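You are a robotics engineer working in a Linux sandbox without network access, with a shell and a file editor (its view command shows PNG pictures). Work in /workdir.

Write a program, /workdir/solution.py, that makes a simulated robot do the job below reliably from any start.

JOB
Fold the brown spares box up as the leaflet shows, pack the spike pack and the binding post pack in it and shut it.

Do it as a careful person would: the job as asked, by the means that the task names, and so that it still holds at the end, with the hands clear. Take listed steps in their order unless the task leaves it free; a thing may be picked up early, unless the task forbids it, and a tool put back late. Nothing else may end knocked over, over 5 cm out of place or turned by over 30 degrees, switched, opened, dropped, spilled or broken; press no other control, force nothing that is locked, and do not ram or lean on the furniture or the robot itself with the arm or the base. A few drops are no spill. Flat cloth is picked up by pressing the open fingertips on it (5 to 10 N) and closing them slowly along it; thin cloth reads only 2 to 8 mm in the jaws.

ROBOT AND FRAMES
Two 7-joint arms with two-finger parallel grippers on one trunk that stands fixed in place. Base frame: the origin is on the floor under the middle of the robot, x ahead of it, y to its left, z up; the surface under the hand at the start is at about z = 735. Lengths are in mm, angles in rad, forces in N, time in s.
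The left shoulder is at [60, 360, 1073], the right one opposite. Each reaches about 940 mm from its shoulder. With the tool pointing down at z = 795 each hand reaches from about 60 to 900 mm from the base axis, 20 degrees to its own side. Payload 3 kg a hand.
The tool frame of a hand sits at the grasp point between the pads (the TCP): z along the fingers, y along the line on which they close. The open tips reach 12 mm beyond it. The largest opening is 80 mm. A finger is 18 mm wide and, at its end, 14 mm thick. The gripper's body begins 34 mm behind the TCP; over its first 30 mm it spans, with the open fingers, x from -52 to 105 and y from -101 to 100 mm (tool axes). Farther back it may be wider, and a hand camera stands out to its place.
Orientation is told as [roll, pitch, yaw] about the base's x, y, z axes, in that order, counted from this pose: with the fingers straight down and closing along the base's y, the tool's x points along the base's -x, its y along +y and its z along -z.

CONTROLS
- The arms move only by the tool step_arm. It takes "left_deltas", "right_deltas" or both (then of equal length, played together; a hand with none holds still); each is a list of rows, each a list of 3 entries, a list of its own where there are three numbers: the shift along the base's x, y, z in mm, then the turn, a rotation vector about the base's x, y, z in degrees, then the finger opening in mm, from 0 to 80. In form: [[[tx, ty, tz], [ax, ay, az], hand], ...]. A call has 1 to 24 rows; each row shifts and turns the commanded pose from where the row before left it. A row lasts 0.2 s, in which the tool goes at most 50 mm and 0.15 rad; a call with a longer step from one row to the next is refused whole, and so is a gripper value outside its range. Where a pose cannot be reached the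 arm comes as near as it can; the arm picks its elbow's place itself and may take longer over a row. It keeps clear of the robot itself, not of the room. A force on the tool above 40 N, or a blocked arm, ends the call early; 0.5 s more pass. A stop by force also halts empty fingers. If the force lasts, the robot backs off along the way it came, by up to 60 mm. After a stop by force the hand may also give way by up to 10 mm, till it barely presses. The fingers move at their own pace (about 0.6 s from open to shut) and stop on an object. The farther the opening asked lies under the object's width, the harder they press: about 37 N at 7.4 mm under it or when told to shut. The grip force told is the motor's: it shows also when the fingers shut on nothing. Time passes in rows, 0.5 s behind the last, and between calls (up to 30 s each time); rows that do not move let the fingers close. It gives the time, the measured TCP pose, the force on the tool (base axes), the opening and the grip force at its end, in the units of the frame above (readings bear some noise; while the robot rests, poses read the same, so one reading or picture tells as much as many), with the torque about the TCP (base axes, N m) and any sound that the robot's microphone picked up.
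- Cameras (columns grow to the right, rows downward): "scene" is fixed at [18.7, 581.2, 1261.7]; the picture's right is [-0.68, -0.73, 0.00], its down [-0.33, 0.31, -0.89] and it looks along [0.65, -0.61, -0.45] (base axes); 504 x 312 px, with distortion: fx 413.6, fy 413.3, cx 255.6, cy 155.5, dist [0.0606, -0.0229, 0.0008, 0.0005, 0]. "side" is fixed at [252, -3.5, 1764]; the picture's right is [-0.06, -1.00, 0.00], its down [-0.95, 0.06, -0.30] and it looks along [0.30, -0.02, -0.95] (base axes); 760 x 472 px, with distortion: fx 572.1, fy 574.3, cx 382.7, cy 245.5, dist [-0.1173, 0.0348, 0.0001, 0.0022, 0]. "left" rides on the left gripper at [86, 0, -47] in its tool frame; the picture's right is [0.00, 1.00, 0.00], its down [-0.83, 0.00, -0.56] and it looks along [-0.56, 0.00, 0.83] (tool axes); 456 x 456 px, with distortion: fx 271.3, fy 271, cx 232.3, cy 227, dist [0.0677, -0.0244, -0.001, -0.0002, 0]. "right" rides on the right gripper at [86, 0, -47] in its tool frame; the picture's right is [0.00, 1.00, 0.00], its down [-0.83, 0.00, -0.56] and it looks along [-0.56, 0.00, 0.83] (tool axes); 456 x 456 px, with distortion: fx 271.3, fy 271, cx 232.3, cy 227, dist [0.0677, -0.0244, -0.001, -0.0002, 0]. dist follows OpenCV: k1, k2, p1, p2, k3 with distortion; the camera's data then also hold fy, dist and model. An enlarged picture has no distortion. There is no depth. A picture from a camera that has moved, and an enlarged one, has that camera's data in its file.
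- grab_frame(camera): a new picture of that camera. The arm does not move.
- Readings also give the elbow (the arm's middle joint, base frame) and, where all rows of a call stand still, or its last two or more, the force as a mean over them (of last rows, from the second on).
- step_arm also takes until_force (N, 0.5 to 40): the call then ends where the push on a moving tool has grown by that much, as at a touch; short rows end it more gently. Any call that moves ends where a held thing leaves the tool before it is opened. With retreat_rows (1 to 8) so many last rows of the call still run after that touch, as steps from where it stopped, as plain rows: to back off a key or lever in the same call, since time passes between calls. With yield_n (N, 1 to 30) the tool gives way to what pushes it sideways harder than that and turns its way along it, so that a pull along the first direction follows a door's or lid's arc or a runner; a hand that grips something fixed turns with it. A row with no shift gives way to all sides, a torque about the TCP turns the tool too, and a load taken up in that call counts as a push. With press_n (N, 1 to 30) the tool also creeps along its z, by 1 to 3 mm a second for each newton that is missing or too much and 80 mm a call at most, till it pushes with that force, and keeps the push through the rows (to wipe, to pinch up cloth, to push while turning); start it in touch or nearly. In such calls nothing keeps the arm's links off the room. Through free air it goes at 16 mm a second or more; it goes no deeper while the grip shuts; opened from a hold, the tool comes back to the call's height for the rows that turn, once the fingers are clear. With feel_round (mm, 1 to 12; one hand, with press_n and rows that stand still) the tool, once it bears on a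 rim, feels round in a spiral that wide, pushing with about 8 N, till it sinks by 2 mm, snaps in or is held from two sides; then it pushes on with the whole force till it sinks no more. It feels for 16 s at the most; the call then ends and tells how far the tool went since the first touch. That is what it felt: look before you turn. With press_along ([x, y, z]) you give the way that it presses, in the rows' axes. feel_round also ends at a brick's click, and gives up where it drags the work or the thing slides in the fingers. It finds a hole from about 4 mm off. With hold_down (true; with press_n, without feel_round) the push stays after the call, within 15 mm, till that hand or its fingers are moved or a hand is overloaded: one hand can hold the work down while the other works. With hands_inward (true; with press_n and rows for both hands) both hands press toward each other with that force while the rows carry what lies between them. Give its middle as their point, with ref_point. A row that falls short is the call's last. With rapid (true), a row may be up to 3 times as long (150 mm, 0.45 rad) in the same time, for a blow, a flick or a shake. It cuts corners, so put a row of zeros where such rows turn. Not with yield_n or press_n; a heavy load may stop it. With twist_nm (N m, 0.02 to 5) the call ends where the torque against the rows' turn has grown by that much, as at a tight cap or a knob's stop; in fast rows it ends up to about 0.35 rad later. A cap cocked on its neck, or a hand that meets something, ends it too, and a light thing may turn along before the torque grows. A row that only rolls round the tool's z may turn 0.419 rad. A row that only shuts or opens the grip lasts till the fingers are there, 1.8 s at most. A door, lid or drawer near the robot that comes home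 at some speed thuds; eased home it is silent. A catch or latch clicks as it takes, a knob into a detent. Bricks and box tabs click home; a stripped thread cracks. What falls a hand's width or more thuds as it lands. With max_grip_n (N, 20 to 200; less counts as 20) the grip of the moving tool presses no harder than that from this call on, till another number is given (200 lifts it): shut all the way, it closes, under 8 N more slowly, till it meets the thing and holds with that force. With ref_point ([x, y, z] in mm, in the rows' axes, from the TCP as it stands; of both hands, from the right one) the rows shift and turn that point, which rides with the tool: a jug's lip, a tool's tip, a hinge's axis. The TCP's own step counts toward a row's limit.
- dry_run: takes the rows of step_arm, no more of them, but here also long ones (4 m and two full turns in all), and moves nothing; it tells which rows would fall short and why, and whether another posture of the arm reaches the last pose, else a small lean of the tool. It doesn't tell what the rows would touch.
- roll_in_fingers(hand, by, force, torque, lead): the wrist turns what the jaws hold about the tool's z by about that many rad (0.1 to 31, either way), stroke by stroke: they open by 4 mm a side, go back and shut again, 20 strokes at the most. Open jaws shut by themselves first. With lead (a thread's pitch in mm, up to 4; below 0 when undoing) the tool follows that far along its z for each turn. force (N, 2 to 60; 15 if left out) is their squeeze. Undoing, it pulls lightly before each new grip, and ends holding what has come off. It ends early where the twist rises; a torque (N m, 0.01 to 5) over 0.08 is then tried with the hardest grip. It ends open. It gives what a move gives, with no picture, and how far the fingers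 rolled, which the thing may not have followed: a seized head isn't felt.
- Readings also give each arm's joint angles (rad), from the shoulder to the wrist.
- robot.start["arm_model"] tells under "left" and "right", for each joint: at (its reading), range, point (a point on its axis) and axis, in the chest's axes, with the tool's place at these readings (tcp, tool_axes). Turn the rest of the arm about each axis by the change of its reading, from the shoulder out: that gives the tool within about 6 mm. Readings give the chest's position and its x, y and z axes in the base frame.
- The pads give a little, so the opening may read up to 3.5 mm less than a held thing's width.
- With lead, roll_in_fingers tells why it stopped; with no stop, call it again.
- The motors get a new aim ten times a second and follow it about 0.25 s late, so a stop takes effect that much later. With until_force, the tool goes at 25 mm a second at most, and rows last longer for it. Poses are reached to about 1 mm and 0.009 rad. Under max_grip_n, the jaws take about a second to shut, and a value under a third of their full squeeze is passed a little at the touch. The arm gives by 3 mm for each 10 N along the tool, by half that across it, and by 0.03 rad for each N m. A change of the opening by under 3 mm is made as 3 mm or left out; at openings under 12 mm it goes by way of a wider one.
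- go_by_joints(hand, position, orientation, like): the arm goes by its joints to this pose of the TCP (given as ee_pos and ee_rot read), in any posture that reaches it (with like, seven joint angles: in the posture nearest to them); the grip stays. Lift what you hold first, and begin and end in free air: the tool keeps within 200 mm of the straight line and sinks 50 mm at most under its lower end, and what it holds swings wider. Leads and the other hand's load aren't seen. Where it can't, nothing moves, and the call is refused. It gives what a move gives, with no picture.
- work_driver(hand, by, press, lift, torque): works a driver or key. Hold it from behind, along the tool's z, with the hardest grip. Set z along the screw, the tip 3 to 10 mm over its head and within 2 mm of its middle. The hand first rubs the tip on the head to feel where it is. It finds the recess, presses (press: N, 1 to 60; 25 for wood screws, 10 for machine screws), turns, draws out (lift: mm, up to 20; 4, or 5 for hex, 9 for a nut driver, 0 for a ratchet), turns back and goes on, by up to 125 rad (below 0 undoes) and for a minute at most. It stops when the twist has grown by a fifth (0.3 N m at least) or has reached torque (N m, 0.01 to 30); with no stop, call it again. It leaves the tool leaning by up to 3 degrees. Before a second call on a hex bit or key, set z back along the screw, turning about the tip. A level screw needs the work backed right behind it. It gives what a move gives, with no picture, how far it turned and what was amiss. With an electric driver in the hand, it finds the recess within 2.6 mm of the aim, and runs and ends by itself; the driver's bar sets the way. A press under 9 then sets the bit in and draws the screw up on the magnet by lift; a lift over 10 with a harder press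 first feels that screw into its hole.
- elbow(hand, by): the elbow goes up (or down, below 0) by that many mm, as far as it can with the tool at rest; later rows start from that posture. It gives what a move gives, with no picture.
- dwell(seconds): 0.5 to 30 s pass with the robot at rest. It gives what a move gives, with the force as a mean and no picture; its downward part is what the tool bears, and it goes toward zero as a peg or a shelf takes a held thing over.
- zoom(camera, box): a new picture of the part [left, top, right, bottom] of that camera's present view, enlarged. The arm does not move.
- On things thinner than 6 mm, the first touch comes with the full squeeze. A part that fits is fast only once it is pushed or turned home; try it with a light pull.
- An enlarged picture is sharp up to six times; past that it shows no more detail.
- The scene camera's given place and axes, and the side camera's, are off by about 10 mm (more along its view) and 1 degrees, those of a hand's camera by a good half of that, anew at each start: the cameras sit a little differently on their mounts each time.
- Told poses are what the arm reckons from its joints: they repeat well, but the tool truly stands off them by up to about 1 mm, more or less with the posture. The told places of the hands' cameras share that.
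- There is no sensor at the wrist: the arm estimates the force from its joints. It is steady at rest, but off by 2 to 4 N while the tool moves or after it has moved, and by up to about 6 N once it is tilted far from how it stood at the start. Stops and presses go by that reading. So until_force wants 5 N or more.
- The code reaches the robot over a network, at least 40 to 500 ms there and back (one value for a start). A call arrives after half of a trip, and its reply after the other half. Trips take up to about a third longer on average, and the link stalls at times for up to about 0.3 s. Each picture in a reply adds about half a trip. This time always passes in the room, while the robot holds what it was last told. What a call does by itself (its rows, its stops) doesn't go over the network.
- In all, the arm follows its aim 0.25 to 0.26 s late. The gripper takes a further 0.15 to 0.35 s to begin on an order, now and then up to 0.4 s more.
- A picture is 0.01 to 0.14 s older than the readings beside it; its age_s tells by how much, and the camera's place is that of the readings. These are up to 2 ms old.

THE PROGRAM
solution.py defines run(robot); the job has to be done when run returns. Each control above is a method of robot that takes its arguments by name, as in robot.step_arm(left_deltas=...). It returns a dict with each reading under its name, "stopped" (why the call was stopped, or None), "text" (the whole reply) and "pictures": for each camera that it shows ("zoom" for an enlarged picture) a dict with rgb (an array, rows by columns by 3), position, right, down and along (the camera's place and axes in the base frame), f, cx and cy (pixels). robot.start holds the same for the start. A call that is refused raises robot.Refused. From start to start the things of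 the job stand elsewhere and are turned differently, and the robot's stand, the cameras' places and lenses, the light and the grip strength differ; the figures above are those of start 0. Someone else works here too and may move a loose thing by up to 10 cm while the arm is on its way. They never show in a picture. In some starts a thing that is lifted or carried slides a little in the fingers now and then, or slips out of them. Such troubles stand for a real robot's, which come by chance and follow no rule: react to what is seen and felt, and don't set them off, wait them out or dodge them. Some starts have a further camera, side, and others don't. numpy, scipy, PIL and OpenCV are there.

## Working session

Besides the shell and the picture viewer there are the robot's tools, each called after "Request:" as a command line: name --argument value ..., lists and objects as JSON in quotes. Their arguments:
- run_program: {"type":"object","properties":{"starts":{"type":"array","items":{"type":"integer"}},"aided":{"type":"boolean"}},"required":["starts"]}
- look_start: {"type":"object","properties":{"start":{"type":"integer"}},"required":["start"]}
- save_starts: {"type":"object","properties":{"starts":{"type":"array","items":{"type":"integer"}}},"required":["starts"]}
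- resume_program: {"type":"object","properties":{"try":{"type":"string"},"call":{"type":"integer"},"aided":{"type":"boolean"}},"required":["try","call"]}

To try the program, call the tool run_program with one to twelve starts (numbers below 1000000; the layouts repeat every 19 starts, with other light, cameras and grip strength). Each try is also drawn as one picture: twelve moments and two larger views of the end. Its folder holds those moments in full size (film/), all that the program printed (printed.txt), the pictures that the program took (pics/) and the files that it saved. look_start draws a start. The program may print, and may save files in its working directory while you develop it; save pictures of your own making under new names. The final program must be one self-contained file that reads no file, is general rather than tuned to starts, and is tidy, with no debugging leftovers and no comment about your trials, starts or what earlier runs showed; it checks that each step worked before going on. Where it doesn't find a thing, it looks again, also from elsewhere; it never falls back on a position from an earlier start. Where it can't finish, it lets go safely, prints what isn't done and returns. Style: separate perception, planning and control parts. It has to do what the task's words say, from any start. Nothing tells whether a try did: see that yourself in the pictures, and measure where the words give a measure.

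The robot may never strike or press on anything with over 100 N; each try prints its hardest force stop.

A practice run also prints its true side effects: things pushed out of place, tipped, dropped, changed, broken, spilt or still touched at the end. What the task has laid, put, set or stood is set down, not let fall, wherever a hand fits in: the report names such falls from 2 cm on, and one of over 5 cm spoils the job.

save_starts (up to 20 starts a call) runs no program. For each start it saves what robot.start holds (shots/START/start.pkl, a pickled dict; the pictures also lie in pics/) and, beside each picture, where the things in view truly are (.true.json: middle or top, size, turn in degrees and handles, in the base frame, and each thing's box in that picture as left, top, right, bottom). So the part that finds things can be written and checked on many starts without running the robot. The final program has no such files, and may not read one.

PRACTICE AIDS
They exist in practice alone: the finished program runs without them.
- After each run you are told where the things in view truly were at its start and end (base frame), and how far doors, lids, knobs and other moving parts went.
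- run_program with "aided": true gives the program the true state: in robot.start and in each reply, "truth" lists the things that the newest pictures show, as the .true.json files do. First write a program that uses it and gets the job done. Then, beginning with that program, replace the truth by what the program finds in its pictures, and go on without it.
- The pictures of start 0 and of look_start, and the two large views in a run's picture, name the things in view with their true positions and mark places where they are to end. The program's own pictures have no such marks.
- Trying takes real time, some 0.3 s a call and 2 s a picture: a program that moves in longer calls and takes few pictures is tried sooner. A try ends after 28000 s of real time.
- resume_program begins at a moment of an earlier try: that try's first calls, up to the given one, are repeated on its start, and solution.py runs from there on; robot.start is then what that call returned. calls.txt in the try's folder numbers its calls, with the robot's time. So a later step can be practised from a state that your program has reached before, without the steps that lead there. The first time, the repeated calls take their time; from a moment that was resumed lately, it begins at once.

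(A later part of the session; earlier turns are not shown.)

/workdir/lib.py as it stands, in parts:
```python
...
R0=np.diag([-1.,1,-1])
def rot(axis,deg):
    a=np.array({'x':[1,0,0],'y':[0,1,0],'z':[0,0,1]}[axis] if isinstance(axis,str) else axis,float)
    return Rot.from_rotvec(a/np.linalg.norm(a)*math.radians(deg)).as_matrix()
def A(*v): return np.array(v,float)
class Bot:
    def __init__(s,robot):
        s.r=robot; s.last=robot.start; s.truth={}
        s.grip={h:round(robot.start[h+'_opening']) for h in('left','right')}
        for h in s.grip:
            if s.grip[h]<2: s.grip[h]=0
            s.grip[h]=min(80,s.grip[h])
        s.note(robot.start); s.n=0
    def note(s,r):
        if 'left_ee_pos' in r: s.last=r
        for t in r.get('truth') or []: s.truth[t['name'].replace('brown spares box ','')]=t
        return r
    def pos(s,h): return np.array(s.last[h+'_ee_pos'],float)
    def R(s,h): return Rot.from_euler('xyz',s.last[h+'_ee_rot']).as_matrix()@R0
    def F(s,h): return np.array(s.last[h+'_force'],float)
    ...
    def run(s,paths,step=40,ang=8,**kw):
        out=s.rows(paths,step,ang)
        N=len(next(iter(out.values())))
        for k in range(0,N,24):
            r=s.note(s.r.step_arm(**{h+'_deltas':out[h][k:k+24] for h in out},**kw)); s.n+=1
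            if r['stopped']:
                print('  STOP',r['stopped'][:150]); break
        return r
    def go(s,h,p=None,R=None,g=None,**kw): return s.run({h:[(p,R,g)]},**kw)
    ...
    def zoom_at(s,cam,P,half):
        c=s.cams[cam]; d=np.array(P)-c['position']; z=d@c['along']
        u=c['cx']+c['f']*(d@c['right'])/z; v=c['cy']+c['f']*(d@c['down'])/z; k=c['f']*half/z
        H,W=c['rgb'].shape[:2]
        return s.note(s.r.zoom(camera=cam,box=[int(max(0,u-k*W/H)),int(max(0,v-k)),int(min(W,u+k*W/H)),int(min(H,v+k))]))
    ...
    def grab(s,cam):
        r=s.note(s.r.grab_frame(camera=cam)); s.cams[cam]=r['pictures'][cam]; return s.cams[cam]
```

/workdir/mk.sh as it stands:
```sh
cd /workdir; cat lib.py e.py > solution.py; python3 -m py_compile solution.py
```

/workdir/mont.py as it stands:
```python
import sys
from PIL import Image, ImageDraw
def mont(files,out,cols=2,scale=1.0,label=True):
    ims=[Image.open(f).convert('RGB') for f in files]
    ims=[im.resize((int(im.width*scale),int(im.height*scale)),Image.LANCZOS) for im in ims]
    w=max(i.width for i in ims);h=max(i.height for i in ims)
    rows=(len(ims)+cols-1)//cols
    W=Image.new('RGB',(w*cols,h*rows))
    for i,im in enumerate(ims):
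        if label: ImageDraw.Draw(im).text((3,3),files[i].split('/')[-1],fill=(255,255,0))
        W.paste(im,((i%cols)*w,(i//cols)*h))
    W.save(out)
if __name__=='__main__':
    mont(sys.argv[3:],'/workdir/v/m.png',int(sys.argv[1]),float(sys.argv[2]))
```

Request:
run_program --starts '[6]'

```text
start 6: the program ran to its end; ended at 12 s after 9 calls; force stops 0; side effects: none; picture: runs/004_start6/film.png
truly, at the start (base frame, mm): brown spares box middle [590.0, -136.0, 736.0], turned 179.0 degrees; spike pack middle [610.0, 122.0, 746.0], turned -73.0 degrees; brown spares box inside top [590.0, -137.0, 738.0], turned 179.0 degrees; binding post pack middle [762.0, 206.0, 746.0], turned 168.0 degrees; oak diffuser block middle [630.0, 445.0, 760.0], turned -85.0 degrees; brown spares box right back ear middle [471.0, -246.0, 736.0], turned to 0.0 degrees (shut 90.0, open 0.0); brown spares box back wall middle [588.0, -248.0, 736.0], turned to -0.0 degrees (shut 90.0, open 0.0); brown spares box right side middle [472.0, -134.0, 736.0], turned to -0.0 degrees (shut 90.0, open 0.0); brown spares box right lid wing middle [479.0, -357.0, 736.0], turned to 0.0 degrees (shut 90.0, open 0.0); cherry diffuser block middle [755.0, 445.0, 775.0], turned -86.0 degrees; oak diffuser block middle [630.0, 525.0, 780.0], turned -90.0 degrees; brown spares box lid middle [586.0, -355.0, 736.0], turned to 0.0 degrees (shut 90.0, open 0.0); brown spares box inner wall middle [592.0, 34.0, 736.0], turned to -0.0 degrees (shut 90.0, open 0.0); brown spares box wall top middle [592.0, 5.0, 736.0], turned to -0.0 degrees (shut 90.0, open 0.0); brown spares box right front ear middle [474.0, -21.0, 736.0], turned to -0.0 degrees (shut 90.0, open 0.0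); brown spares box left back ear middle [705.0, -249.0, 736.0], turned to 0.0 degrees (shut 90.0, open 0.0)
truly, at the end (base frame, mm): brown spares box middle [590.0, -136.0, 736.0], turned 179.0 degrees; spike pack middle [610.0, 122.0, 746.0], turned -73.0 degrees; brown spares box inside top [590.0, -137.0, 738.0], turned 179.0 degrees; binding post pack middle [762.0, 206.0, 746.0], turned 168.0 degrees; brown spares box left front ear middle [708.0, -25.0, 736.0], turned to -0.0 degrees (shut 90.0, open 0.0); brown spares box left side middle [707.0, -138.0, 736.0], turned to 0.0 degrees (shut 90.0, open 0.0); brown spares box front wall middle [591.0, -23.0, 736.0], turned to -0.0 degrees (shut 90.0, open 0.0); brown spares box wall top middle [592.0, 5.0, 736.0], turned to -0.0 degrees (shut 90.0, open 0.0); brown spares box inner wall middle [592.0, 34.0, 736.0], turned to -0.0 degrees (shut 90.0, open 0.0); oak diffuser block middle [630.0, 445.0, 760.0], turned -85.0 degrees; brown spares box left back ear middle [705.0, -249.0, 736.0], turned to 0.0 degrees (shut 90.0, open 0.0); leaflet middle [961.0, 50.0, 868.0], turned 90.0 degrees; cherry diffuser block middle [755.0, 445.0, 775.0], turned -86.0 degrees; oak diffuser block middle [630.0, 525.0, 780.0], turned -90.0 degrees; brown spares box back wall middle [588.0, -248.0, 736.0], turned to -0.0 degrees (shut 90.0, open 0.0); brown spares box right front ear middle [474.0, -21.0, 736.0], turned to -0.0 degrees (shut 90.0, open 0.0)
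truly, parts that move: brown spares box right back ear turns from 90 (shut) to 0 (open) degrees: 0 at the start, 0 to 0 on the way, 0 at the end; brown spares box back wall turns from 90 (shut) to 0 (open) degrees: -0 at the start, -0 to -0 on the way, -0 at the end; brown spares box right side turns from 90 (shut) to 0 (open) degrees: -0 at the start, -0 to -0 on the way, -0 at the end; brown spares box right lid wing turns from 90 (shut) to 0 (open) degrees: 0 at the start, 0 to 0 on the way, 0 at the end; brown spares box lid turns from 90 (shut) to 0 (open) degrees: 0 at the start, 0 to 0 on the way, 0 at the end; brown spares box inner wall turns from 90 (shut) to 0 (open) degrees: -0 at the start, -0 to -0 on the way, -0 at the end; brown spares box wall top turns from 90 (shut) to 0 (open) degrees: -0 at the start, -0 to -0 on the way, -0 at the end; brown spares box right front ear turns from 90 (shut) to 0 (open) degrees: -0 at the start, -0 to -0 on the way, -0 at the end
clock: 6.1
left_ee_pos: [576.2, 265.0, 1008.2]
left_ee_rot: [0.0, 0.0, 0.0]
left_force: [-1.0, 0.4, 0.9]
left_torque: [-0.06, -0.08, 0.17]
left_opening: 79.9
left_grasp_force: 0.0
left_joint angles: [0.117, 0.007, 0.065, 2.232, 0.0, 0.902, 0.182]
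left_elbow: [143.1, 345.2, 1387.7]
right_ee_pos: [720.2, -60.0, 1001.3]
right_ee_rot: [1.532, -1.564, -1.536]
right_force: [-2.1, -1.5, 0.1]
right_torque: [0.26, 0.02, 0.05]
right_opening: 79.9
right_grasp_force: 0.0
right_joint angles: [1.55, 1.532, -1.293, 2.002, 0.578, -0.522, 1.019]
right_elbow: [146.0, -44.9, 1062.9]
right joints allow a turn about the tool's z of: [1.222, -5.061]
chest position: [-0.1, 0.1, 1073.2]
chest axes: [[1.0, 0.0, 0.0], [0.0, 1.0, 0.0], [0.0, 0.0, 1.0]]
clock: 9.1
left_ee_pos: [576.2, 265.0, 1008.2]
left_ee_rot: [0.0, 0.0, 0.0]
left_force: [-1.0, 0.7, 0.6]
left_torque: [-0.01, -0.13, 0.23]
left_opening: 79.9
left_grasp_force: 0.0
left_joint angles: [0.117, 0.007, 0.065, 2.232, 0.0, 0.902, 0.182]
left_elbow: [143.1, 345.2, 1387.7]
right_ee_pos: [720.3, -58.7, 1000.3]
right_ee_rot: [1.575, -0.199, -1.587]
right_force: [-1.4, -1.2, -0.3]
right_torque: [0.13, -0.05, 0.08]
right_opening: 0.0
right_grasp_force: 12.7
right_joint angles: [1.497, 1.412, -1.169, 1.937, 0.784, -0.576, 2.063]
right_elbow: [158.8, -49.1, 1091.1]
right hand out of reach, approached as far as the arm can: row 11 (row 11: joint 6, 7 at its end (1 is at the shoulder); short by 2.0 mm and 0.07 rad)
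right joints allow a turn about the tool's z of: [0.0, -6.283]
chest position: [-0.1, 0.1, 1073.2]
chest axes: [[1.0, 0.0, 0.0], [0.0, 1.0, 0.0], [0.0, 0.0, 1.0]]
```

```bash
cd /workdir; P=runs/004_start6/pics; python3 mont.py 2 1 $(ls $P/*zoom.png | sed -n '1p;2p;3p;4p'); for f in $P/*zoom.json; do cat $f; echo; done | cut -c1-260
```

```text
{"position": [626.7, -58.3, 1851.2], "right": [-0.0002, -0.9997, 0.0233], "down": [-0.9995, -0.0005, -0.0309], "along": [0.0309, -0.0233, -0.9993], "f": 1527.7, "cx": 416.4, "cy": 251.2, "age_s": 0.089}
{"position": [626.7, -58.3, 1851.2], "right": [-0.0002, -0.9997, 0.0233], "down": [-0.9995, -0.0005, -0.0309], "along": [0.0309, -0.0233, -0.9993], "f": 4017.5, "cx": 472.7, "cy": 459.9, "age_s": 0.096}
{"position": [626.7, -58.3, 1851.2], "right": [-0.0002, -0.9997, 0.0233], "down": [-0.9995, -0.0005, -0.0309], "along": [0.0309, -0.0233, -0.9993], "f": 1527.7, "cx": 416.4, "cy": 251.2, "age_s": 0.106}
{"position": [626.7, -58.3, 1851.2], "right": [-0.0002, -0.9997, 0.0233], "down": [-0.9995, -0.0005, -0.0309], "along": [0.0309, -0.0233, -0.9993], "f": 4017.5, "cx": 472.7, "cy": 459.9, "age_s": 0.116}
{"position": [626.7, -58.3, 1851.2], "right": [-0.0002, -0.9997, 0.0233], "down": [-0.9995, -0.0005, -0.0309], "along": [0.0309, -0.0233, -0.9993], "f": 4017.5, "cx": 472.7, "cy": 459.9, "age_s": 0.092}
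```

View /workdir/v/m.png

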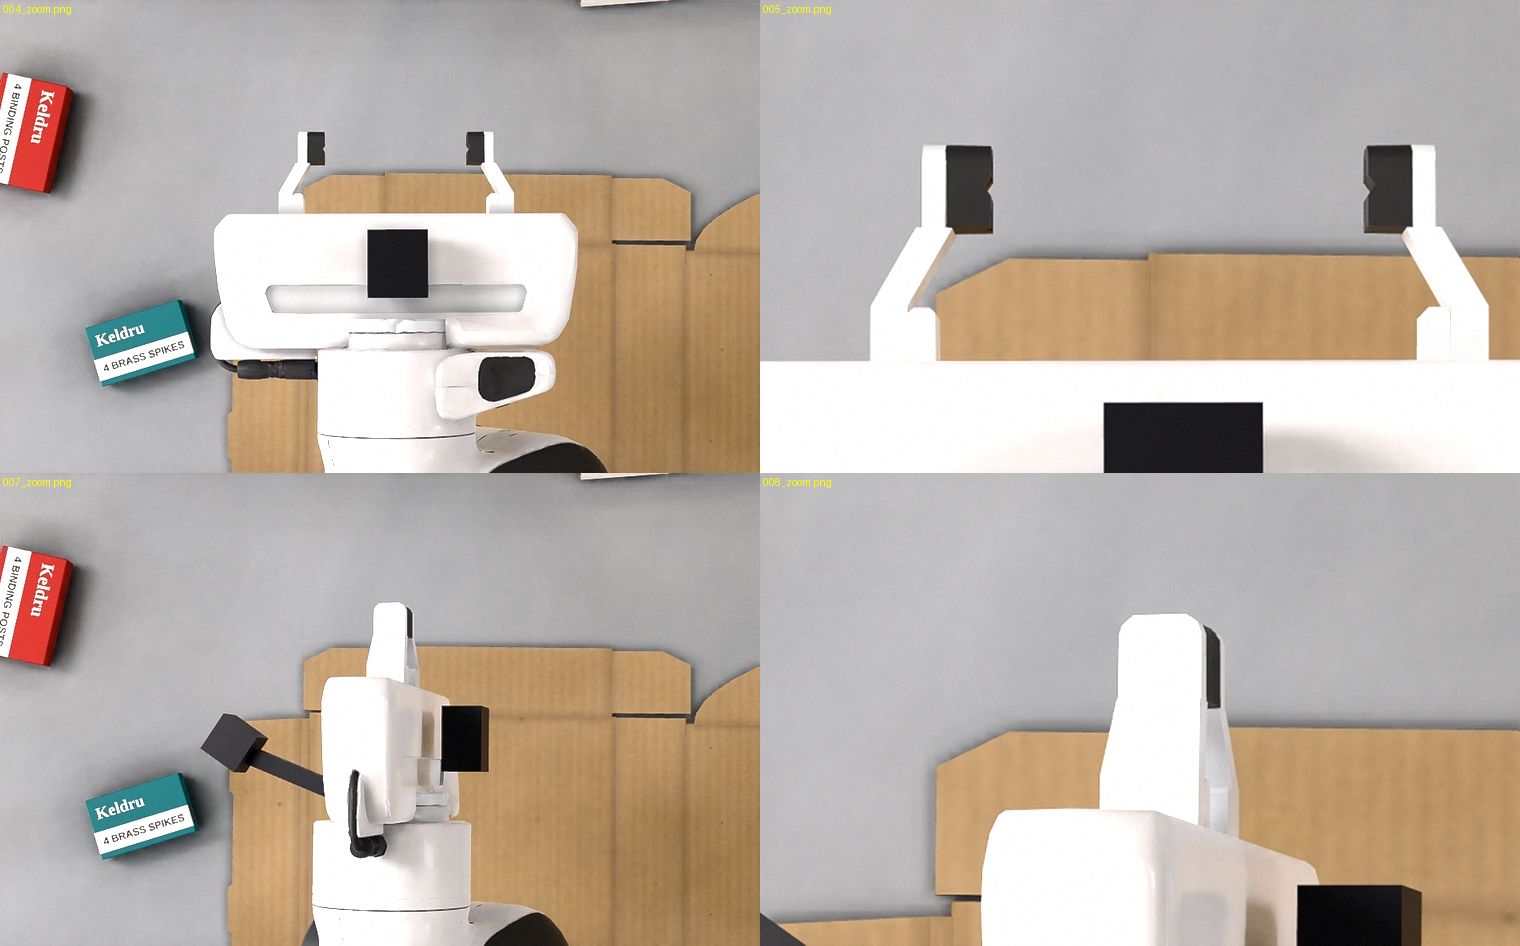

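```bash
cd /workdir; cat >> lib.py <<'EOF'
    def frame(s):
        t=s.truth['brown spares box']; s.o=A(t['centre'][0],t['centre'][1],735); s.Rb=rot('z',t['yaw']-180)
    def P(s,x,y,z): return s.o+s.Rb@A(x,y,z)
    def L(s,h): return s.Rb.T@(s.pos(h)-s.o)
    def ang(s): return {k:round(v['now']) for k,v in s.truth.items() if 'now' in v and abs(v['now'])>.6}
    def tip(s,h): return s.Rb.T@(s.pos(h)+s.R(h)@A(0,0,12)-s.o)
    def st(s,tag='',h='left'):
        t=s.truth['brown spares box']
        print(tag,'tip',s.tip(h).round(1),'F',(s.Rb.T@s.F(h)).round(1),'g',s.last[h+'_opening'],s.ang(),t['centre'],t['yaw'],t['tilt'])
EOF
cat > e.py <<'EOF'
def run(robot):
    b=Bot(robot); b.cams.update(robot.start['pictures']); b.frame()
    RR=b.Rb@rot('z',90)@R0
    RL=b.Rb@rot('z',-90)@R0
    b.run({'right':[(b.P(0,-230,60),b.Rb@R0,0)],'left':[(b.P(100,100,200),RL,0)]})
    b.go('right',b.P(0,-230,22))
    b.go('right',b.P(0,-230,5),until_force=6); b.st('touch','right')
    b.go('right',b.pos('right')-A(0,0,3)); b.st('press','right')
    b.go('left',b.P(165,0,40)); b.st('l')
    b.go('left',b.P(165,0,5),until_force=6); b.st('table')
    z=b.L('left')[2]
    b.go('left',b.P(165,0,z+1.5)); b.st('up')
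    b.go('left',b.P(150,0,z+1.5),until_force=5); b.st('edge')
    b.zoom_at('side',b.P(100,0,0),100)
    x=b.L('left')[0]
    for k in range(1,9):
        a=math.radians(4*k)
        b.go('left',b.P(x-51*(1-math.cos(a))-1,0,z+1.5+51*math.sin(a))); b.grab('scene'); b.st(k)
    b.st('r','right')
EOF
sh mk.sh
```

```text
(no output)
```

Request:
run_program --starts '[6]' --aided true

```text
start 6: the program ran to its end; ended at 17 s after 25 calls; force stops 0; side effects: spares box lid is still touched; picture: runs/005_start6/film.png
truly, at the start (base frame, mm): brown spares box middle [590.0, -136.0, 736.0], turned 179.0 degrees; spike pack middle [610.0, 122.0, 746.0], turned -73.0 degrees; brown spares box inside top [590.0, -137.0, 738.0], turned 179.0 degrees; binding post pack middle [762.0, 206.0, 746.0], turned 168.0 degrees; oak diffuser block middle [630.0, 445.0, 760.0], turned -85.0 degrees; brown spares box right back ear middle [471.0, -246.0, 736.0], turned to 0.0 degrees (shut 90.0, open 0.0); brown spares box back wall middle [588.0, -248.0, 736.0], turned to -0.0 degrees (shut 90.0, open 0.0); brown spares box right side middle [472.0, -134.0, 736.0], turned to -0.0 degrees (shut 90.0, open 0.0); brown spares box right lid wing middle [479.0, -357.0, 736.0], turned to 0.0 degrees (shut 90.0, open 0.0); cherry diffuser block middle [755.0, 445.0, 775.0], turned -86.0 degrees; oak diffuser block middle [630.0, 525.0, 780.0], turned -90.0 degrees; brown spares box lid middle [586.0, -355.0, 736.0], turned to 0.0 degrees (shut 90.0, open 0.0); brown spares box inner wall middle [592.0, 34.0, 736.0], turned to -0.0 degrees (shut 90.0, open 0.0); brown spares box wall top middle [592.0, 5.0, 736.0], turned to -0.0 degrees (shut 90.0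, open 0.0); brown spares box right front ear middle [474.0, -21.0, 736.0], turned to -0.0 degrees (shut 90.0, open 0.0); brown spares box left back ear middle [705.0, -249.0, 736.0], turned to 0.0 degrees (shut 90.0, open 0.0)
truly, at the end (base frame, mm): brown spares box middle [590.0, -136.0, 737.0], turned 179.0 degrees; spike pack middle [610.0, 122.0, 746.0], turned -73.0 degrees; brown spares box inside top [590.0, -137.0, 738.0], turned 179.0 degrees; binding post pack middle [762.0, 206.0, 746.0], turned 168.0 degrees; brown spares box lid middle [586.0, -355.0, 736.0], turned to 0.0 degrees (shut 90.0, open 0.0); brown spares box lid flap middle [585.0, -457.0, 736.0], turned to 0.1 degrees (shut 90.0, open 0.0); brown spares box right lid wing middle [480.0, -357.0, 737.0], turned to 0.1 degrees (shut 90.0, open 0.0); brown spares box left lid wing middle [693.0, -360.0, 737.0], turned to 0.0 degrees (shut 90.0, open 0.0); brown spares box left side middle [707.0, -137.0, 737.0], turned to -0.0 degrees (shut 90.0, open 0.0); brown spares box back wall middle [588.0, -248.0, 736.0], turned to -0.0 degrees (shut 90.0, open 0.0); brown spares box left front ear middle [709.0, -25.0, 737.0], turned to 0.0 degrees (shut 90.0, open 0.0); brown spares box right back ear middle [471.0, -246.0, 737.0], turned to 0.0 degrees (shut 90.0, open 0.0); brown spares box left back ear middle [705.0, -249.0, 737.0], turned to 0.0 degrees (shut 90.0, open 0.0); brown spares box front wall middle [592.0, -23.0, 736.0], turned to 0.0 degrees (shut 90.0, open 0.0); brown spares box wall top middle [592.0, 5.0, 737.0], turned to -0.0 degrees (shut 90.0, open 0.0); brown spares box inner wall middle [592.0, 34.0, 736.0], turned to -0.0 degrees (shut 90.0, open 0.0)
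truly, parts that move: brown spares box right back ear turns from 90 (shut) to 0 (open) degrees: 0 at the start, 0 to 0 on the way, 0 at the end; brown spares box back wall turns from 90 (shut) to 0 (open) degrees: -0 at the start, -0 to -0 on the way, -0 at the end; brown spares box right side turns from 90 (shut) to 0 (open) degrees: -0 at the start, -0 to -0 on the way, -0 at the end; brown spares box right lid wing turns from 90 (shut) to 0 (open) degrees: 0 at the start, 0 to 0.1 on the way, 0.1 at the end; brown spares box lid turns from 90 (shut) to 0 (open) degrees: 0 at the start, 0 to 0 on the way, 0 at the end; brown spares box inner wall turns from 90 (shut) to 0 (open) degrees: -0 at the start, -0 to -0 on the way, -0 at the end; brown spares box wall top turns from 90 (shut) to 0 (open) degrees: -0 at the start, -0 to -0 on the way, -0 at the end; brown spares box right front ear turns from 90 (shut) to 0 (open) degrees: -0 at the start, -0 to -0 on the way, -0 at the end
  STOP stopped in row 1 (right hand): the force on the tool changed by as much as was asked; the commanded pose now lies on the row's line, as far along as t
touch tip [  -0.6 -230.     3.3] F [-1.2 -0.2  2.6] g 0.0 {} [590.0, -136.0, 737.0] 179.0 0
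press tip [  -0.5 -229.9    3.2] F [-3.7 -0.3  9.2] g 0.0 {} [590.0, -136.0, 736.0] 179.0 0
l tip [135.7  43.1  95.9] F [-0.9 -1.  -0.2] g 0.0 {} [590.0, -136.0, 736.0] 179.0 0
table tip [136.5  43.6  94.7] F [-0.3 -0.3  0.6] g 0.0 {} [590.0, -136.0, 736.0] 179.0 0
up tip [135.7  42.3  94.6] F [-1.2  0.5  0.6] g 0.0 {} [590.0, -136.0, 736.0] 179.0 0
edge tip [135.2  41.6  95. ] F [-0.6  0.1  0.5] g 0.0 {} [590.0, -136.0, 736.0] 179.0 0
1 tip [134.1  40.   95. ] F [-0.7 -0.7  0.8] g 0.0 {} [590.0, -136.0, 736.0] 179.0 0
2 tip [133.6  39.1  95. ] F [-0.6 -0.7  0.5] g 0.0 {} [590.0, -136.0, 736.0] 179.0 0
3 tip [133.3  38.2  95.6] F [-0.6 -0.7  1.2] g 0.0 {} [590.0, -136.0, 736.0] 179.0 0
4 tip [132.6  36.4  96.6] F [-0.2 -0.3  0. ] g 0.0 {} [590.0, -136.0, 736.0] 179.0 0
5 tip [131.4  34.6  97.8] F [-0.   0.7 -0.1] g 0.0 {} [590.0, -136.0, 736.0] 179.0 0
6 tip [130.4  33.   99. ] F [-0.4 -0.1  0.1] g 0.0 {} [590.0, -136.0, 736.0] 179.0 0
7 tip [128.7  31.4 100.2] F [0.2 0.1 0.7] g 0.0 {} [590.0, -136.0, 736.0] 179.0 0
8 tip [127.4  29.1 103.1] F [ 0.1 -0.5  0.5] g 0.0 {} [590.0, -136.0, 736.0] 179.0 0
r tip [  -0.3 -229.9    3.2] F [-3.7 -0.3  9.6] g 0.0 {} [590.0, -136.0, 736.0] 179.0 0
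```

View /workdir/runs/005_start6/film.png

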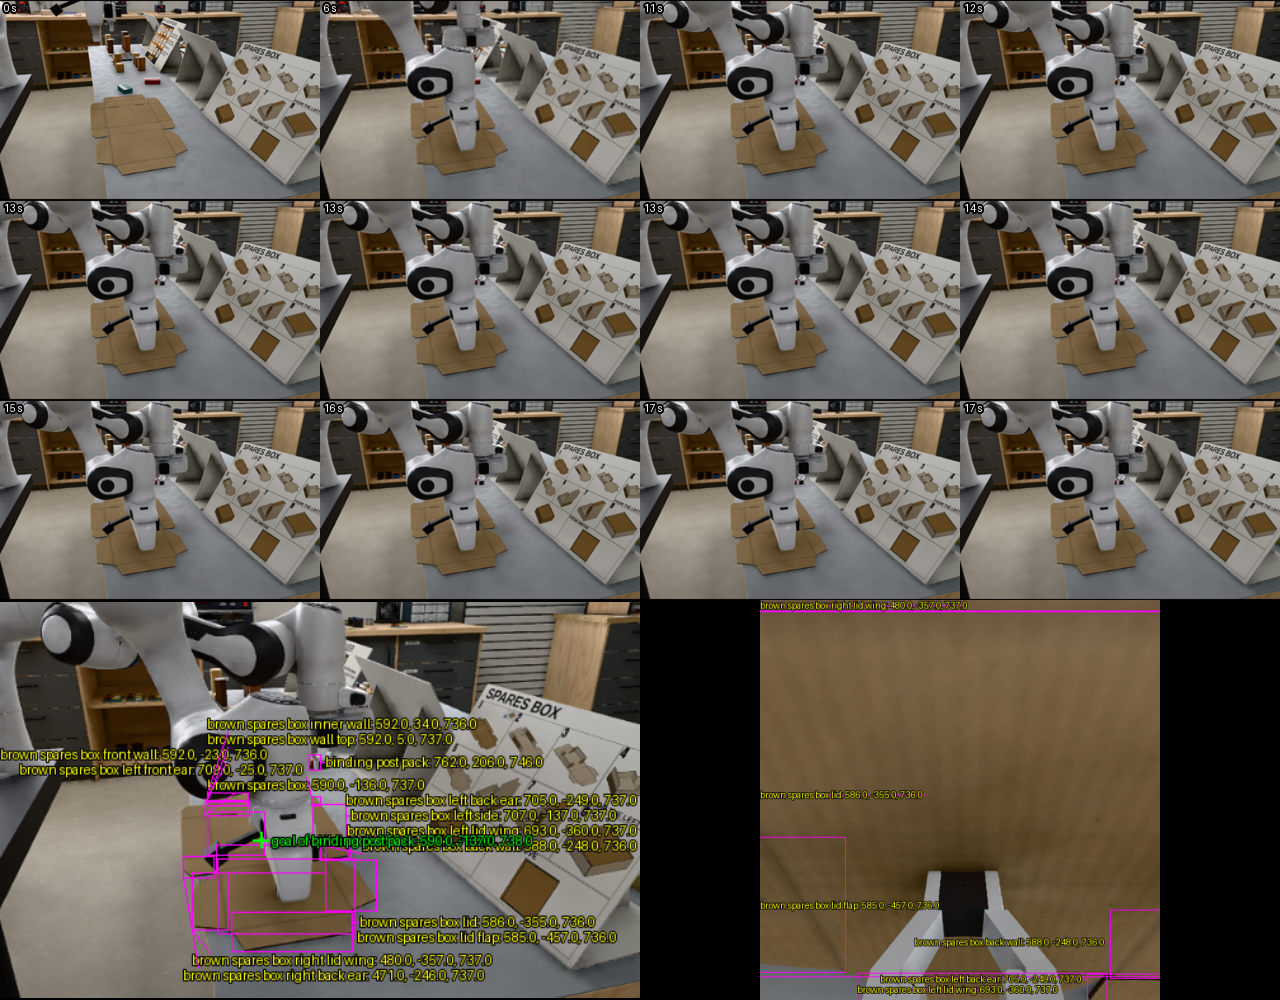

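```bash
cd /workdir; python3 - <<'EOF'
s=open('lib.py').read()
s=s.replace("""            if r['stopped']:
                print('  STOP',r['stopped'][:150]); break""","""            for ln in r['text'].split('\\n'):
                if ln.split(':')[0] not in KNOWN and 'joints allow' not in ln and not ln.startswith('stopped'): print('  !',ln[:220])
            if r['stopped']:
                if 'as was asked' not in r['stopped']: print('  STOP',r['stopped'][:150])
                break""")
s=s.replace("class Bot:","KNOWN={'clock','chest position','chest axes'}|{h+'_'+k for h in('left','right') for k in('ee_pos','ee_rot','force','torque','opening','grasp_force','joint angles','elbow')}\nclass Bot:")
open('lib.py','w').write(s)
EOF
cat > e.py <<'EOF'
def run(robot):
    b=Bot(robot); b.cams.update(robot.start['pictures']); b.frame()
    RR=b.Rb@rot('z',90)@R0
    RL=b.Rb@rot('z',-90)@R0
    b.run({'left':[(b.P(-30,115,60),RL,0)],'right':[(b.P(165,-40,100),RR,0)]})
    b.go('left',b.P(-30,115,22))
    b.go('left',b.P(-30,115,5),until_force=6); b.st('touch')
    b.go('left',b.pos('left')-A(0,0,4)); b.st('press')
    h='right'
    b.go(h,b.P(165,-40,22)); b.st('l',h)
    b.go(h,b.P(165,-40,5),until_force=6); b.st('table',h)
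    z=b.L(h)[2]
    b.go(h,b.P(165,-40,z+.7)); b.st('up',h)
    b.go(h,b.P(150,-40,z+.7),until_force=5); b.st('edge',h)
    b.zoom_at('scene',b.P(100,0,0),100)
    x=b.L(h)[0]
    for k in range(1,9):
        a=math.radians(4*k)
        b.go(h,b.P(x-51*(1-math.cos(a))-1,-40,z+.7+51*math.sin(a))); b.grab('scene'); b.st(k,h)
    b.st('r')
EOF
sh mk.sh
```

```text
(no output)
```

Request:
run_program --starts '[6]' --aided true

```text
start 6: the program ran to its end; ended at 18 s after 25 calls; force stops 0; side effects: spares box front is still touched; picture: runs/006_start6/film.png
truly, at the start (base frame, mm): brown spares box middle [590.0, -136.0, 736.0], turned 179.0 degrees; spike pack middle [610.0, 122.0, 746.0], turned -73.0 degrees; brown spares box inside top [590.0, -137.0, 738.0], turned 179.0 degrees; binding post pack middle [762.0, 206.0, 746.0], turned 168.0 degrees; oak diffuser block middle [630.0, 445.0, 760.0], turned -85.0 degrees; brown spares box right back ear middle [471.0, -246.0, 736.0], turned to 0.0 degrees (shut 90.0, open 0.0); brown spares box back wall middle [588.0, -248.0, 736.0], turned to -0.0 degrees (shut 90.0, open 0.0); brown spares box right side middle [472.0, -134.0, 736.0], turned to -0.0 degrees (shut 90.0, open 0.0); brown spares box right lid wing middle [479.0, -357.0, 736.0], turned to 0.0 degrees (shut 90.0, open 0.0); cherry diffuser block middle [755.0, 445.0, 775.0], turned -86.0 degrees; oak diffuser block middle [630.0, 525.0, 780.0], turned -90.0 degrees; brown spares box lid middle [586.0, -355.0, 736.0], turned to 0.0 degrees (shut 90.0, open 0.0); brown spares box inner wall middle [592.0, 34.0, 736.0], turned to -0.0 degrees (shut 90.0, open 0.0); brown spares box wall top middle [592.0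, 5.0, 736.0], turned to -0.0 degrees (shut 90.0, open 0.0); brown spares box right front ear middle [474.0, -21.0, 736.0], turned to -0.0 degrees (shut 90.0, open 0.0); brown spares box left back ear middle [705.0, -249.0, 736.0], turned to 0.0 degrees (shut 90.0, open 0.0)
truly, at the end (base frame, mm): brown spares box middle [584.0, -137.0, 737.0], turned 179.0 degrees; spike pack middle [610.0, 122.0, 746.0], turned -73.0 degrees; brown spares box inside top [584.0, -139.0, 738.0], turned 179.0 degrees; binding post pack middle [762.0, 206.0, 746.0], turned 168.0 degrees; brown spares box front wall middle [587.0, -25.0, 736.0], turned to -0.0 degrees (shut 90.0, open 0.0); brown spares box wall top middle [587.0, 4.0, 737.0], turned to 0.2 degrees (shut 90.0, open 0.0); brown spares box inner wall middle [588.0, 33.0, 737.0], turned to -0.0 degrees (shut 90.0, open 0.0); brown spares box left side middle [702.0, -139.0, 737.0], turned to -0.0 degrees (shut 90.0, open 0.0); brown spares box left back ear middle [699.0, -251.0, 737.0], turned to 0.0 degrees (shut 90.0, open 0.0); brown spares box right front ear middle [470.0, -22.0, 737.0], turned to 0.0 degrees (shut 90.0, open 0.0); brown spares box left front ear middle [704.0, -27.0, 737.0], turned to 0.0 degrees (shut 90.0, open 0.0); brown spares box right side middle [467.0, -134.0, 737.0], turned to 0.0 degrees (shut 90.0, open 0.0); brown spares box back wall middle [582.0, -249.0, 736.0], turned to 0.0 degrees (shut 90.0, open 0.0); brown spares box left lid wing middle [686.0, -362.0, 737.0], turned to 0.0 degrees (shut 90.0, open 0.0); brown spares box lid middle [580.0, -356.0, 736.0], turned to 0.0 degrees (shut 90.0, open 0.0); brown spares box right back ear middle [465.0, -246.0, 737.0], turned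 to 0.0 degrees (shut 90.0, open 0.0)
truly, parts that move: brown spares box right back ear turns from 90 (shut) to 0 (open) degrees: 0 at the start, 0 to 0 on the way, 0 at the end; brown spares box back wall turns from 90 (shut) to 0 (open) degrees: -0 at the start, -0 to -0 on the way, 0 at the end; brown spares box right side turns from 90 (shut) to 0 (open) degrees: -0 at the start, -0 to -0 on the way, 0 at the end; brown spares box right lid wing turns from 90 (shut) to 0 (open) degrees: 0 at the start, 0 to 0 on the way, 0 at the end; brown spares box lid turns from 90 (shut) to 0 (open) degrees: 0 at the start, 0 to 0 on the way, 0 at the end; brown spares box inner wall turns from 90 (shut) to 0 (open) degrees: -0 at the start, -0 to -0 on the way, -0 at the end; brown spares box wall top turns from 90 (shut) to 0 (open) degrees: -0 at the start, -0 to 0.2 on the way, 0.2 at the end; brown spares box right front ear turns from 90 (shut) to 0 (open) degrees: -0 at the start, -0 to -0 on the way, 0 at the end
touch tip [-29.7 115.6   3.2] F [-0.8  0.7  1.4] g 0.0 {} [590.0, -136.0, 737.0] 179.0 0
press tip [-29.5 115.4   3.1] F [-3.4  2.7  9.3] g 0.0 {} [590.0, -136.0, 737.0] 179.0 0
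l tip [165.4 -39.9   9.9] F [0.3 0.3 0.5] g 0.0 {} [591.0, -137.0, 737.0] 179.0 0
table tip [164.8 -40.1   0.4] F [-0.7 -0.6  2.7] g 0.0 {} [591.0, -137.0, 737.0] 179.0 0
up tip [164.8 -40.1   0.4] F [-0.2 -0.4  1.9] g 0.0 {} [591.0, -137.0, 737.0] 179.0 0
edge tip [149.8 -39.9   0.9] F [-0.6 -0.1  1.2] g 0.0 {} [584.0, -137.0, 737.0] 179.0 0
1 tip [149.3 -39.7   5.3] F [-0.6 -0.2  1.4] g 0.0 {} [584.0, -137.0, 737.0] 179.0 0
2 tip [148.1 -40.2   8.5] F [-0.   0.5  0.2] g 0.0 {} [584.0, -137.0, 737.0] 179.0 0
3 tip [147.7 -40.   11.5] F [0.2 0.1 0.9] g 0.0 {} [584.0, -137.0, 736.0] 179.0 0
4 tip [147.4 -40.1  14.7] F [-0.   0.2  1.5] g 0.0 {} [584.0, -137.0, 736.0] 179.0 0
5 tip [145.3 -39.8  18.6] F [-1.4  0.1  1.4] g 0.0 {} [584.0, -137.0, 736.0] 179.0 0
6 tip [144.4 -40.2  22.1] F [-2.3 -0.6  1.8] g 0.0 {} [584.0, -137.0, 737.0] 179.0 0
7 tip [143.2 -39.5  25.4] F [-0.6 -0.9  0.9] g 0.0 {} [584.0, -137.0, 737.0] 179.0 0
8 tip [141.2 -40.7  28.3] F [-0.2 -0.5  1.1] g 0.0 {} [584.0, -137.0, 737.0] 179.0 0
r tip [-29.4 115.3   3.3] F [-0.8  0.4  0.8] g 0.0 {} [584.0, -137.0, 737.0] 179.0 0
```

```bash
cd /workdir; cat >> lib.py <<'EOF'
    def hold(s,h,f=12):
        r=s.note(s.r.step_arm(**{h+'_deltas':[[[0,0,0],[0,0,0],s.grip[h]]]*6},press_n=f,hold_down=True)); return r
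    def extra(s):
        return [ln for ln in s.last['text'].split('\n') if ln.split(':')[0] not in KNOWN and 'joints allow' not in ln]
EOF
cat > e.py <<'EOF'
def run(robot):
    b=Bot(robot); b.cams.update(robot.start['pictures']); b.frame()
    RR=b.Rb@rot('z',90)@R0
    RL=b.Rb@rot('z',-90)@R0
    b.run({'left':[(b.P(-30,115,60),RL,0)],'right':[(b.P(165,-40,100),RR,0)]})
    b.go('left',b.P(-30,115,20))
    b.go('left',b.P(-30,115,5),until_force=6); print(b.extra())
    b.hold('left',20); b.st('press')
    h='right'
    b.go(h,b.P(165,-40,22)); b.st('l',h)
    b.go(h,b.P(165,-40,5),until_force=6); b.st('table',h)
    z=b.L(h)[2]
    b.go(h,b.P(165,-40,z+1)); b.st('up',h)
    b.go(h,b.P(150,-40,z+.7),until_force=5); b.st('edge',h); b.st('r')
    x=b.L(h)[0]
    for k in range(1,9):
        a=math.radians(4*k)
        b.go(h,b.P(x-51*(1-math.cos(a))-1,-40,z+.7+51*math.sin(a))); b.grab('scene'); b.st(k,h)
    b.st('r')
EOF
sh mk.sh
```

```text
(no output)
```

Request:
run_program --starts '[6]' --aided true

```text
start 6: the program ran to its end; ended at 19 s after 24 calls; force stops 0; side effects: spares box front is still touched; picture: runs/007_start6/film.png
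truly, at the start (base frame, mm): brown spares box middle [590.0, -136.0, 736.0], turned 179.0 degrees; spike pack middle [610.0, 122.0, 746.0], turned -73.0 degrees; brown spares box inside top [590.0, -137.0, 738.0], turned 179.0 degrees; binding post pack middle [762.0, 206.0, 746.0], turned 168.0 degrees; oak diffuser block middle [630.0, 445.0, 760.0], turned -85.0 degrees; brown spares box right back ear middle [471.0, -246.0, 736.0], turned to 0.0 degrees (shut 90.0, open 0.0); brown spares box back wall middle [588.0, -248.0, 736.0], turned to -0.0 degrees (shut 90.0, open 0.0); brown spares box right side middle [472.0, -134.0, 736.0], turned to -0.0 degrees (shut 90.0, open 0.0); brown spares box right lid wing middle [479.0, -357.0, 736.0], turned to 0.0 degrees (shut 90.0, open 0.0); cherry diffuser block middle [755.0, 445.0, 775.0], turned -86.0 degrees; oak diffuser block middle [630.0, 525.0, 780.0], turned -90.0 degrees; brown spares box lid middle [586.0, -355.0, 736.0], turned to 0.0 degrees (shut 90.0, open 0.0); brown spares box inner wall middle [592.0, 34.0, 736.0], turned to -0.0 degrees (shut 90.0, open 0.0); brown spares box wall top middle [592.0, 5.0, 736.0], turned to -0.0 degrees (shut 90.0, open 0.0); brown spares box right front ear middle [474.0, -21.0, 736.0], turned to -0.0 degrees (shut 90.0, open 0.0); brown spares box left back ear middle [705.0, -249.0, 736.0], turned to 0.0 degrees (shut 90.0, open 0.0)
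truly, at the end (base frame, mm): brown spares box middle [589.0, -138.0, 737.0], turned 178.0 degrees; spike pack middle [610.0, 122.0, 746.0], turned -73.0 degrees; brown spares box inside top [589.0, -140.0, 738.0], turned 178.0 degrees; binding post pack middle [762.0, 206.0, 746.0], turned 168.0 degrees; brown spares box front wall middle [592.0, -26.0, 736.0], turned to 0.0 degrees (shut 90.0, open 0.0); brown spares box wall top middle [593.0, 3.0, 736.0], turned to 0.4 degrees (shut 90.0, open 0.0); brown spares box left side middle [706.0, -141.0, 737.0], turned to 0.7 degrees (shut 90.0, open 0.0); brown spares box inner wall middle [594.0, 31.0, 737.0], turned to -0.0 degrees (shut 90.0, open 0.0); brown spares box right front ear middle [475.0, -22.0, 737.0], turned to 1.2 degrees (shut 90.0, open 0.0); brown spares box left back ear middle [703.0, -253.0, 737.0], turned to -0.0 degrees (shut 90.0, open 0.0); brown spares box right side middle [472.0, -135.0, 737.0], turned to 0.0 degrees (shut 90.0, open 0.0); brown spares box left front ear middle [709.0, -29.0, 737.0], turned to 1.3 degrees (shut 90.0, open 0.0); brown spares box back wall middle [586.0, -250.0, 737.0], turned to -0.3 degrees (shut 90.0, open 0.0); brown spares box left lid wing middle [690.0, -364.0, 737.0], turned to -0.0 degrees (shut 90.0, open 0.0); brown spares box lid middle [583.0, -357.0, 737.0], turned to 0.2 degrees (shut 90.0, open 0.0); brown spares box right back ear middle [469.0, -246.0, 737.0], turned to -0.0 degrees (shut 90.0, open 0.0)
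truly, parts that move: brown spares box right back ear turns from 90 (shut) to 0 (open) degrees: 0 at the start, 0 to 0 on the way, -0 at the end; brown spares box back wall turns from 90 (shut) to 0 (open) degrees: -0 at the start, -1.1 to -0 on the way, -0.3 at the end; brown spares box right side turns from 90 (shut) to 0 (open) degrees: -0 at the start, -0 to -0 on the way, 0 at the end; brown spares box right lid wing turns from 90 (shut) to 0 (open) degrees: 0 at the start, 0 to 0 on the way, 0 at the end; brown spares box lid turns from 90 (shut) to 0 (open) degrees: 0 at the start, -0.1 to 0.2 on the way, 0.2 at the end; brown spares box inner wall turns from 90 (shut) to 0 (open) degrees: -0 at the start, -0 to -0 on the way, -0 at the end; brown spares box wall top turns from 90 (shut) to 0 (open) degrees: -0 at the start, -0 to 0.4 on the way, 0.4 at the end; brown spares box right front ear turns from 90 (shut) to 0 (open) degrees: -0 at the start, -0 to 1.2 on the way, 1.2 at the end
["stopped in row 1 (left hand): the force on the tool changed by as much as was asked; the commanded pose now lies on the row's line, as far along as the tool got"]
press tip [-28.8 115.3   2.7] F [-5.   4.6 19.6] g 0.0 {} [590.0, -137.0, 737.0] 179.0 0
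  ! left_still pressing with: 20
l tip [165.3 -39.2  10.3] F [ 0.1 -0.4  0.8] g 0.0 {} [591.0, -137.0, 737.0] 179.0 0
  ! left_still pressing with: 20
table tip [165.1 -40.2   0.5] F [-0.1  0.6  0.6] g 0.0 {} [591.0, -137.0, 737.0] 179.0 0
  ! left_still pressing with: 20
up tip [164.9 -40.2   1. ] F [-0.1  1.1  0.9] g 0.0 {} [591.0, -137.0, 737.0] 179.0 0
  ! left_still pressing with: 20
edge tip [155.7 -39.9   1.7] F [-1.1 -0.3  1.1] g 0.0 {'left side': 1} [590.0, -138.0, 737.0] 179.0 0
r tip [-28.7 114.8   2.8] F [-4.7  3.9 18.9] g 0.0 {'left side': 1} [590.0, -138.0, 737.0] 179.0 0
  ! left_still pressing with: 20
1 tip [155.1 -39.7   4.6] F [0.5 0.1 0.4] g 0.0 {'left side': 1} [590.0, -138.0, 737.0] 179.0 0
  ! left_still pressing with: 20
2 tip [154.8 -40.3   7.4] F [ 1.2  1.  -0.6] g 0.0 {'back wall': -1, 'right front ear': 1, 'front wall': 1, 'left side': 3} [589.0, -138.0, 738.0] 178.0 1
  ! left_still pressing with: 20
3 tip [152.2 -40.6  12.6] F [-1.9 -0.1  0. ] g 0.0 {'right front ear': 1, 'left side': 1, 'left front ear': 1} [589.0, -138.0, 737.0] 178.0 0
  ! left_still pressing with: 20
4 tip [153.9 -39.6  15.8] F [-2.1 -0.   1.5] g 0.0 {'right front ear': 1, 'left side': 1, 'left front ear': 1} [589.0, -138.0, 737.0] 178.0 0
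  ! left_still pressing with: 20
5 tip [151.1 -40.3  17.7] F [-1.7 -0.9  1.6] g 0.0 {'right front ear': 1, 'left side': 1, 'left front ear': 1} [589.0, -138.0, 737.0] 178.0 0
  ! left_still pressing with: 20
6 tip [150.2 -40.1  22.3] F [-0.6 -2.4  1.5] g 0.0 {'right front ear': 1, 'left side': 1, 'left front ear': 1} [589.0, -138.0, 737.0] 178.0 0
  ! left_still pressing with: 20
7 tip [148.8 -40.   24.9] F [-0.3 -1.   1.1] g 0.0 {'right front ear': 1, 'left side': 1, 'left front ear': 1} [589.0, -138.0, 737.0] 178.0 0
  ! left_still pressing with: 20
8 tip [147.3 -39.9  28.4] F [-0.1 -1.   1.2] g 0.0 {'right front ear': 1, 'left side': 1, 'left front ear': 1} [589.0, -138.0, 737.0] 178.0 0
r tip [-28.5 114.4   2.8] F [-3.8  2.8 18.5] g 0.0 {'right front ear': 1, 'left side': 1, 'left front ear': 1} [589.0, -138.0, 737.0] 178.0 0
```

```bash
cd /workdir; cat > lib.py <<'EOF'
import numpy as np, json, math
from scipy.spatial.transform import Rotation as Rot
R0=np.diag([-1.,1,-1])
def rot(axis,deg):
    a=np.array({'x':[1,0,0],'y':[0,1,0],'z':[0,0,1]}[axis] if isinstance(axis,str) else axis,float)
    return Rot.from_rotvec(a/np.linalg.norm(a)*math.radians(deg)).as_matrix()
def A(*v): return np.array(v,float)
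def sin(d): return math.sin(math.radians(d))
def cos(d): return math.cos(math.radians(d))
HANDS=('left','right')
KNOWN={'clock','chest position','chest axes'}|{h+'_'+k for h in HANDS for k in('ee_pos','ee_rot','force','torque','opening','grasp_force','joint angles','elbow','still pressing with')}
SH={'left side':'LS','right side':'RS','left front ear':'LF','right front ear':'RF','left back ear':'LB','right back ear':'RB','front wall':'FW','wall top':'WT','inner wall':'IW','back wall':'BW','lid':'LID','lid flap':'FL','left lid wing':'LW','right lid wing':'RW'}
class Bot:
    def __init__(s,robot):
        s.r=robot; s.last=robot.start; s.truth={}; s.cams={}; s.n=0; s.fresh=set()
        s.note(robot.start); s.cams.update(robot.start.get('pictures',{}))
        if 'left_ee_pos' not in robot.start: s.note(robot.dwell(seconds=.5))
        s.grip={h:min(80,round(s.last[h+'_opening'])) if s.last[h+'_grasp_force']<5 else 0 for h in HANDS}
        s.cmd={}; s.sync()
    def sync(s,hs=HANDS):
        for h in hs: s.cmd[h]=(s.pos(h),s.R(h))
    def note(s,r):
        s.n+=1
        if 'left_ee_pos' in r: s.last=r
        s.fresh=set()
        for t in r.get('truth') or []:
            k=t['name'].replace('brown spares box ',''); s.truth[k]=t; s.fresh.add(k)
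        return r
    def pos(s,h): return np.array(s.last[h+'_ee_pos'],float)
    def R(s,h): return Rot.from_euler('xyz',s.last[h+'_ee_rot']).as_matrix()@R0
    def F(s,h): return np.array(s.last[h+'_force'],float)
    def rows(s,paths,step=40,ang=8):
        out={h:[] for h in paths}
        cur={h:s.cmd[h] for h in paths}
        N=len(next(iter(paths.values())))
        for i in range(N):
            n=1;d={}
            for h in paths:
                p,R,g=paths[h][i]
                p=cur[h][0] if p is None else np.array(p,float); R=cur[h][1] if R is None else R
                if g is not None: s.grip[h]=g
                dp=p-cur[h][0]; dr=np.degrees(Rot.from_matrix(R@cur[h][1].T).as_rotvec())
                n=max(n,math.ceil(np.linalg.norm(dp)/step),math.ceil(np.linalg.norm(dr)/ang))
                d[h]=(dp,dr); cur[h]=(p,R)
            for h in paths:
                out[h]+=[[(d[h][0]/n).tolist(),(d[h][1]/n).tolist(),float(s.grip[h])]]*n
        return out,cur
    def run(s,paths,step=40,ang=8,**kw):
        out,cur=s.rows(paths,step,ang)
        N=len(next(iter(out.values())))
        for k in range(0,N,24):
            r=s.note(s.r.step_arm(**{h+'_deltas':out[h][k:k+24] for h in out},**kw))
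            for ln in s.extra(): 
                if 'as was asked' not in ln: print('  !',ln[:220])
            if r['stopped']:
                s.sync(); return r
        s.cmd.update(cur)
        if 'press_n' in kw or 'yield_n' in kw: s.sync(list(paths))
        return r
    def extra(s):
        return [ln for ln in s.last['text'].split('\n') if ln.split(':')[0] not in KNOWN and 'joints allow' not in ln]
    def go(s,h,p=None,R=None,g=None,**kw): return s.run({h:[(p,R,g)]},**kw)
    def path(s,h,pts,**kw): return s.run({h:pts},**kw)
    def hold(s,h,f=12): return s.path(h,[(None,None,None)]*6,press_n=f,hold_down=True)
    def zoom_at(s,cam,P,half):
        c=s.cams.get(cam) or s.grab(cam); d=np.array(P)-c['position']; z=d@c['along']
        u=c['cx']+c['f']*(d@c['right'])/z; v=c['cy']+c['f']*(d@c['down'])/z; k=c['f']*half/z
        H,W=c['rgb'].shape[:2]
        return s.note(s.r.zoom(camera=cam,box=[int(max(0,u-k*W/H)),int(max(0,v-k)),int(min(W,u+k*W/H)),int(min(H,v+k))]))
    def grab(s,cam):
        r=s.note(s.r.grab_frame(camera=cam)); s.cams[cam]=r['pictures'][cam]; return s.cams[cam]
    def frame(s):
        t=s.truth['brown spares box']; s.o=A(t['centre'][0],t['centre'][1],735); s.Rb=rot('z',t['yaw']-180)
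    def P(s,x,y,z): return s.o+s.Rb@A(x,y,z)
    def L(s,h): return s.Rb.T@(s.pos(h)-s.o)
    def ang(s): return ' '.join(f"{SH[k]}{'=' if k in s.fresh else '~'}{v['now']:.0f}" for k,v in s.truth.items() if k in SH and abs(v['now'])>1.5)
    def tip(s,h): return s.Rb.T@(s.pos(h)+s.R(h)@A(0,0,12)-s.o)
    def st(s,tag='',h='left'):
        t=s.truth['brown spares box']
        print(f'[{s.n-1}]',tag,s.tip(h).round(1),'F',(s.Rb.T@s.F(h)).round(0),s.ang(),'box',*[int(v) for v in t['centre']],int(t['yaw']),t['tilt'])
EOF
cat > e.py <<'EOF'
def run(robot):
    b=Bot(robot); b.frame()
    RR=b.Rb@rot('z',90)@R0
    RL=b.Rb@rot('z',-90)@R0
    b.run({'right':[(b.P(30,-90,60),RR,80)],'left':[(b.P(-165,70,100),RL,0)]})
    b.go('right',b.P(30,-90,20))
    b.go('right',b.P(30,-90,5),until_force=6)
    b.hold('right',25); b.st('press','right')
    h='left'
    b.go(h,b.P(-165,70,10)); b.st('l',h)
    b.go(h,b.P(-150,70,10),until_force=5); b.st('edge',h)
    x=b.L(h)[0]
    for a in (5,10,15,20,30,40,50,60):
        b.go(h,b.P(x+51*(1-cos(a))+1.5,70,10+51*sin(a)),step=3); b.grab('side'); b.st(a,h)
    b.go(h,b.P(-170,70,60)); b.grab('side'); b.st('free',h)
    b.r.dwell(seconds=10); b.grab('side'); b.st('free',h)
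EOF
sh mk.sh
```

```text
(no output)
```

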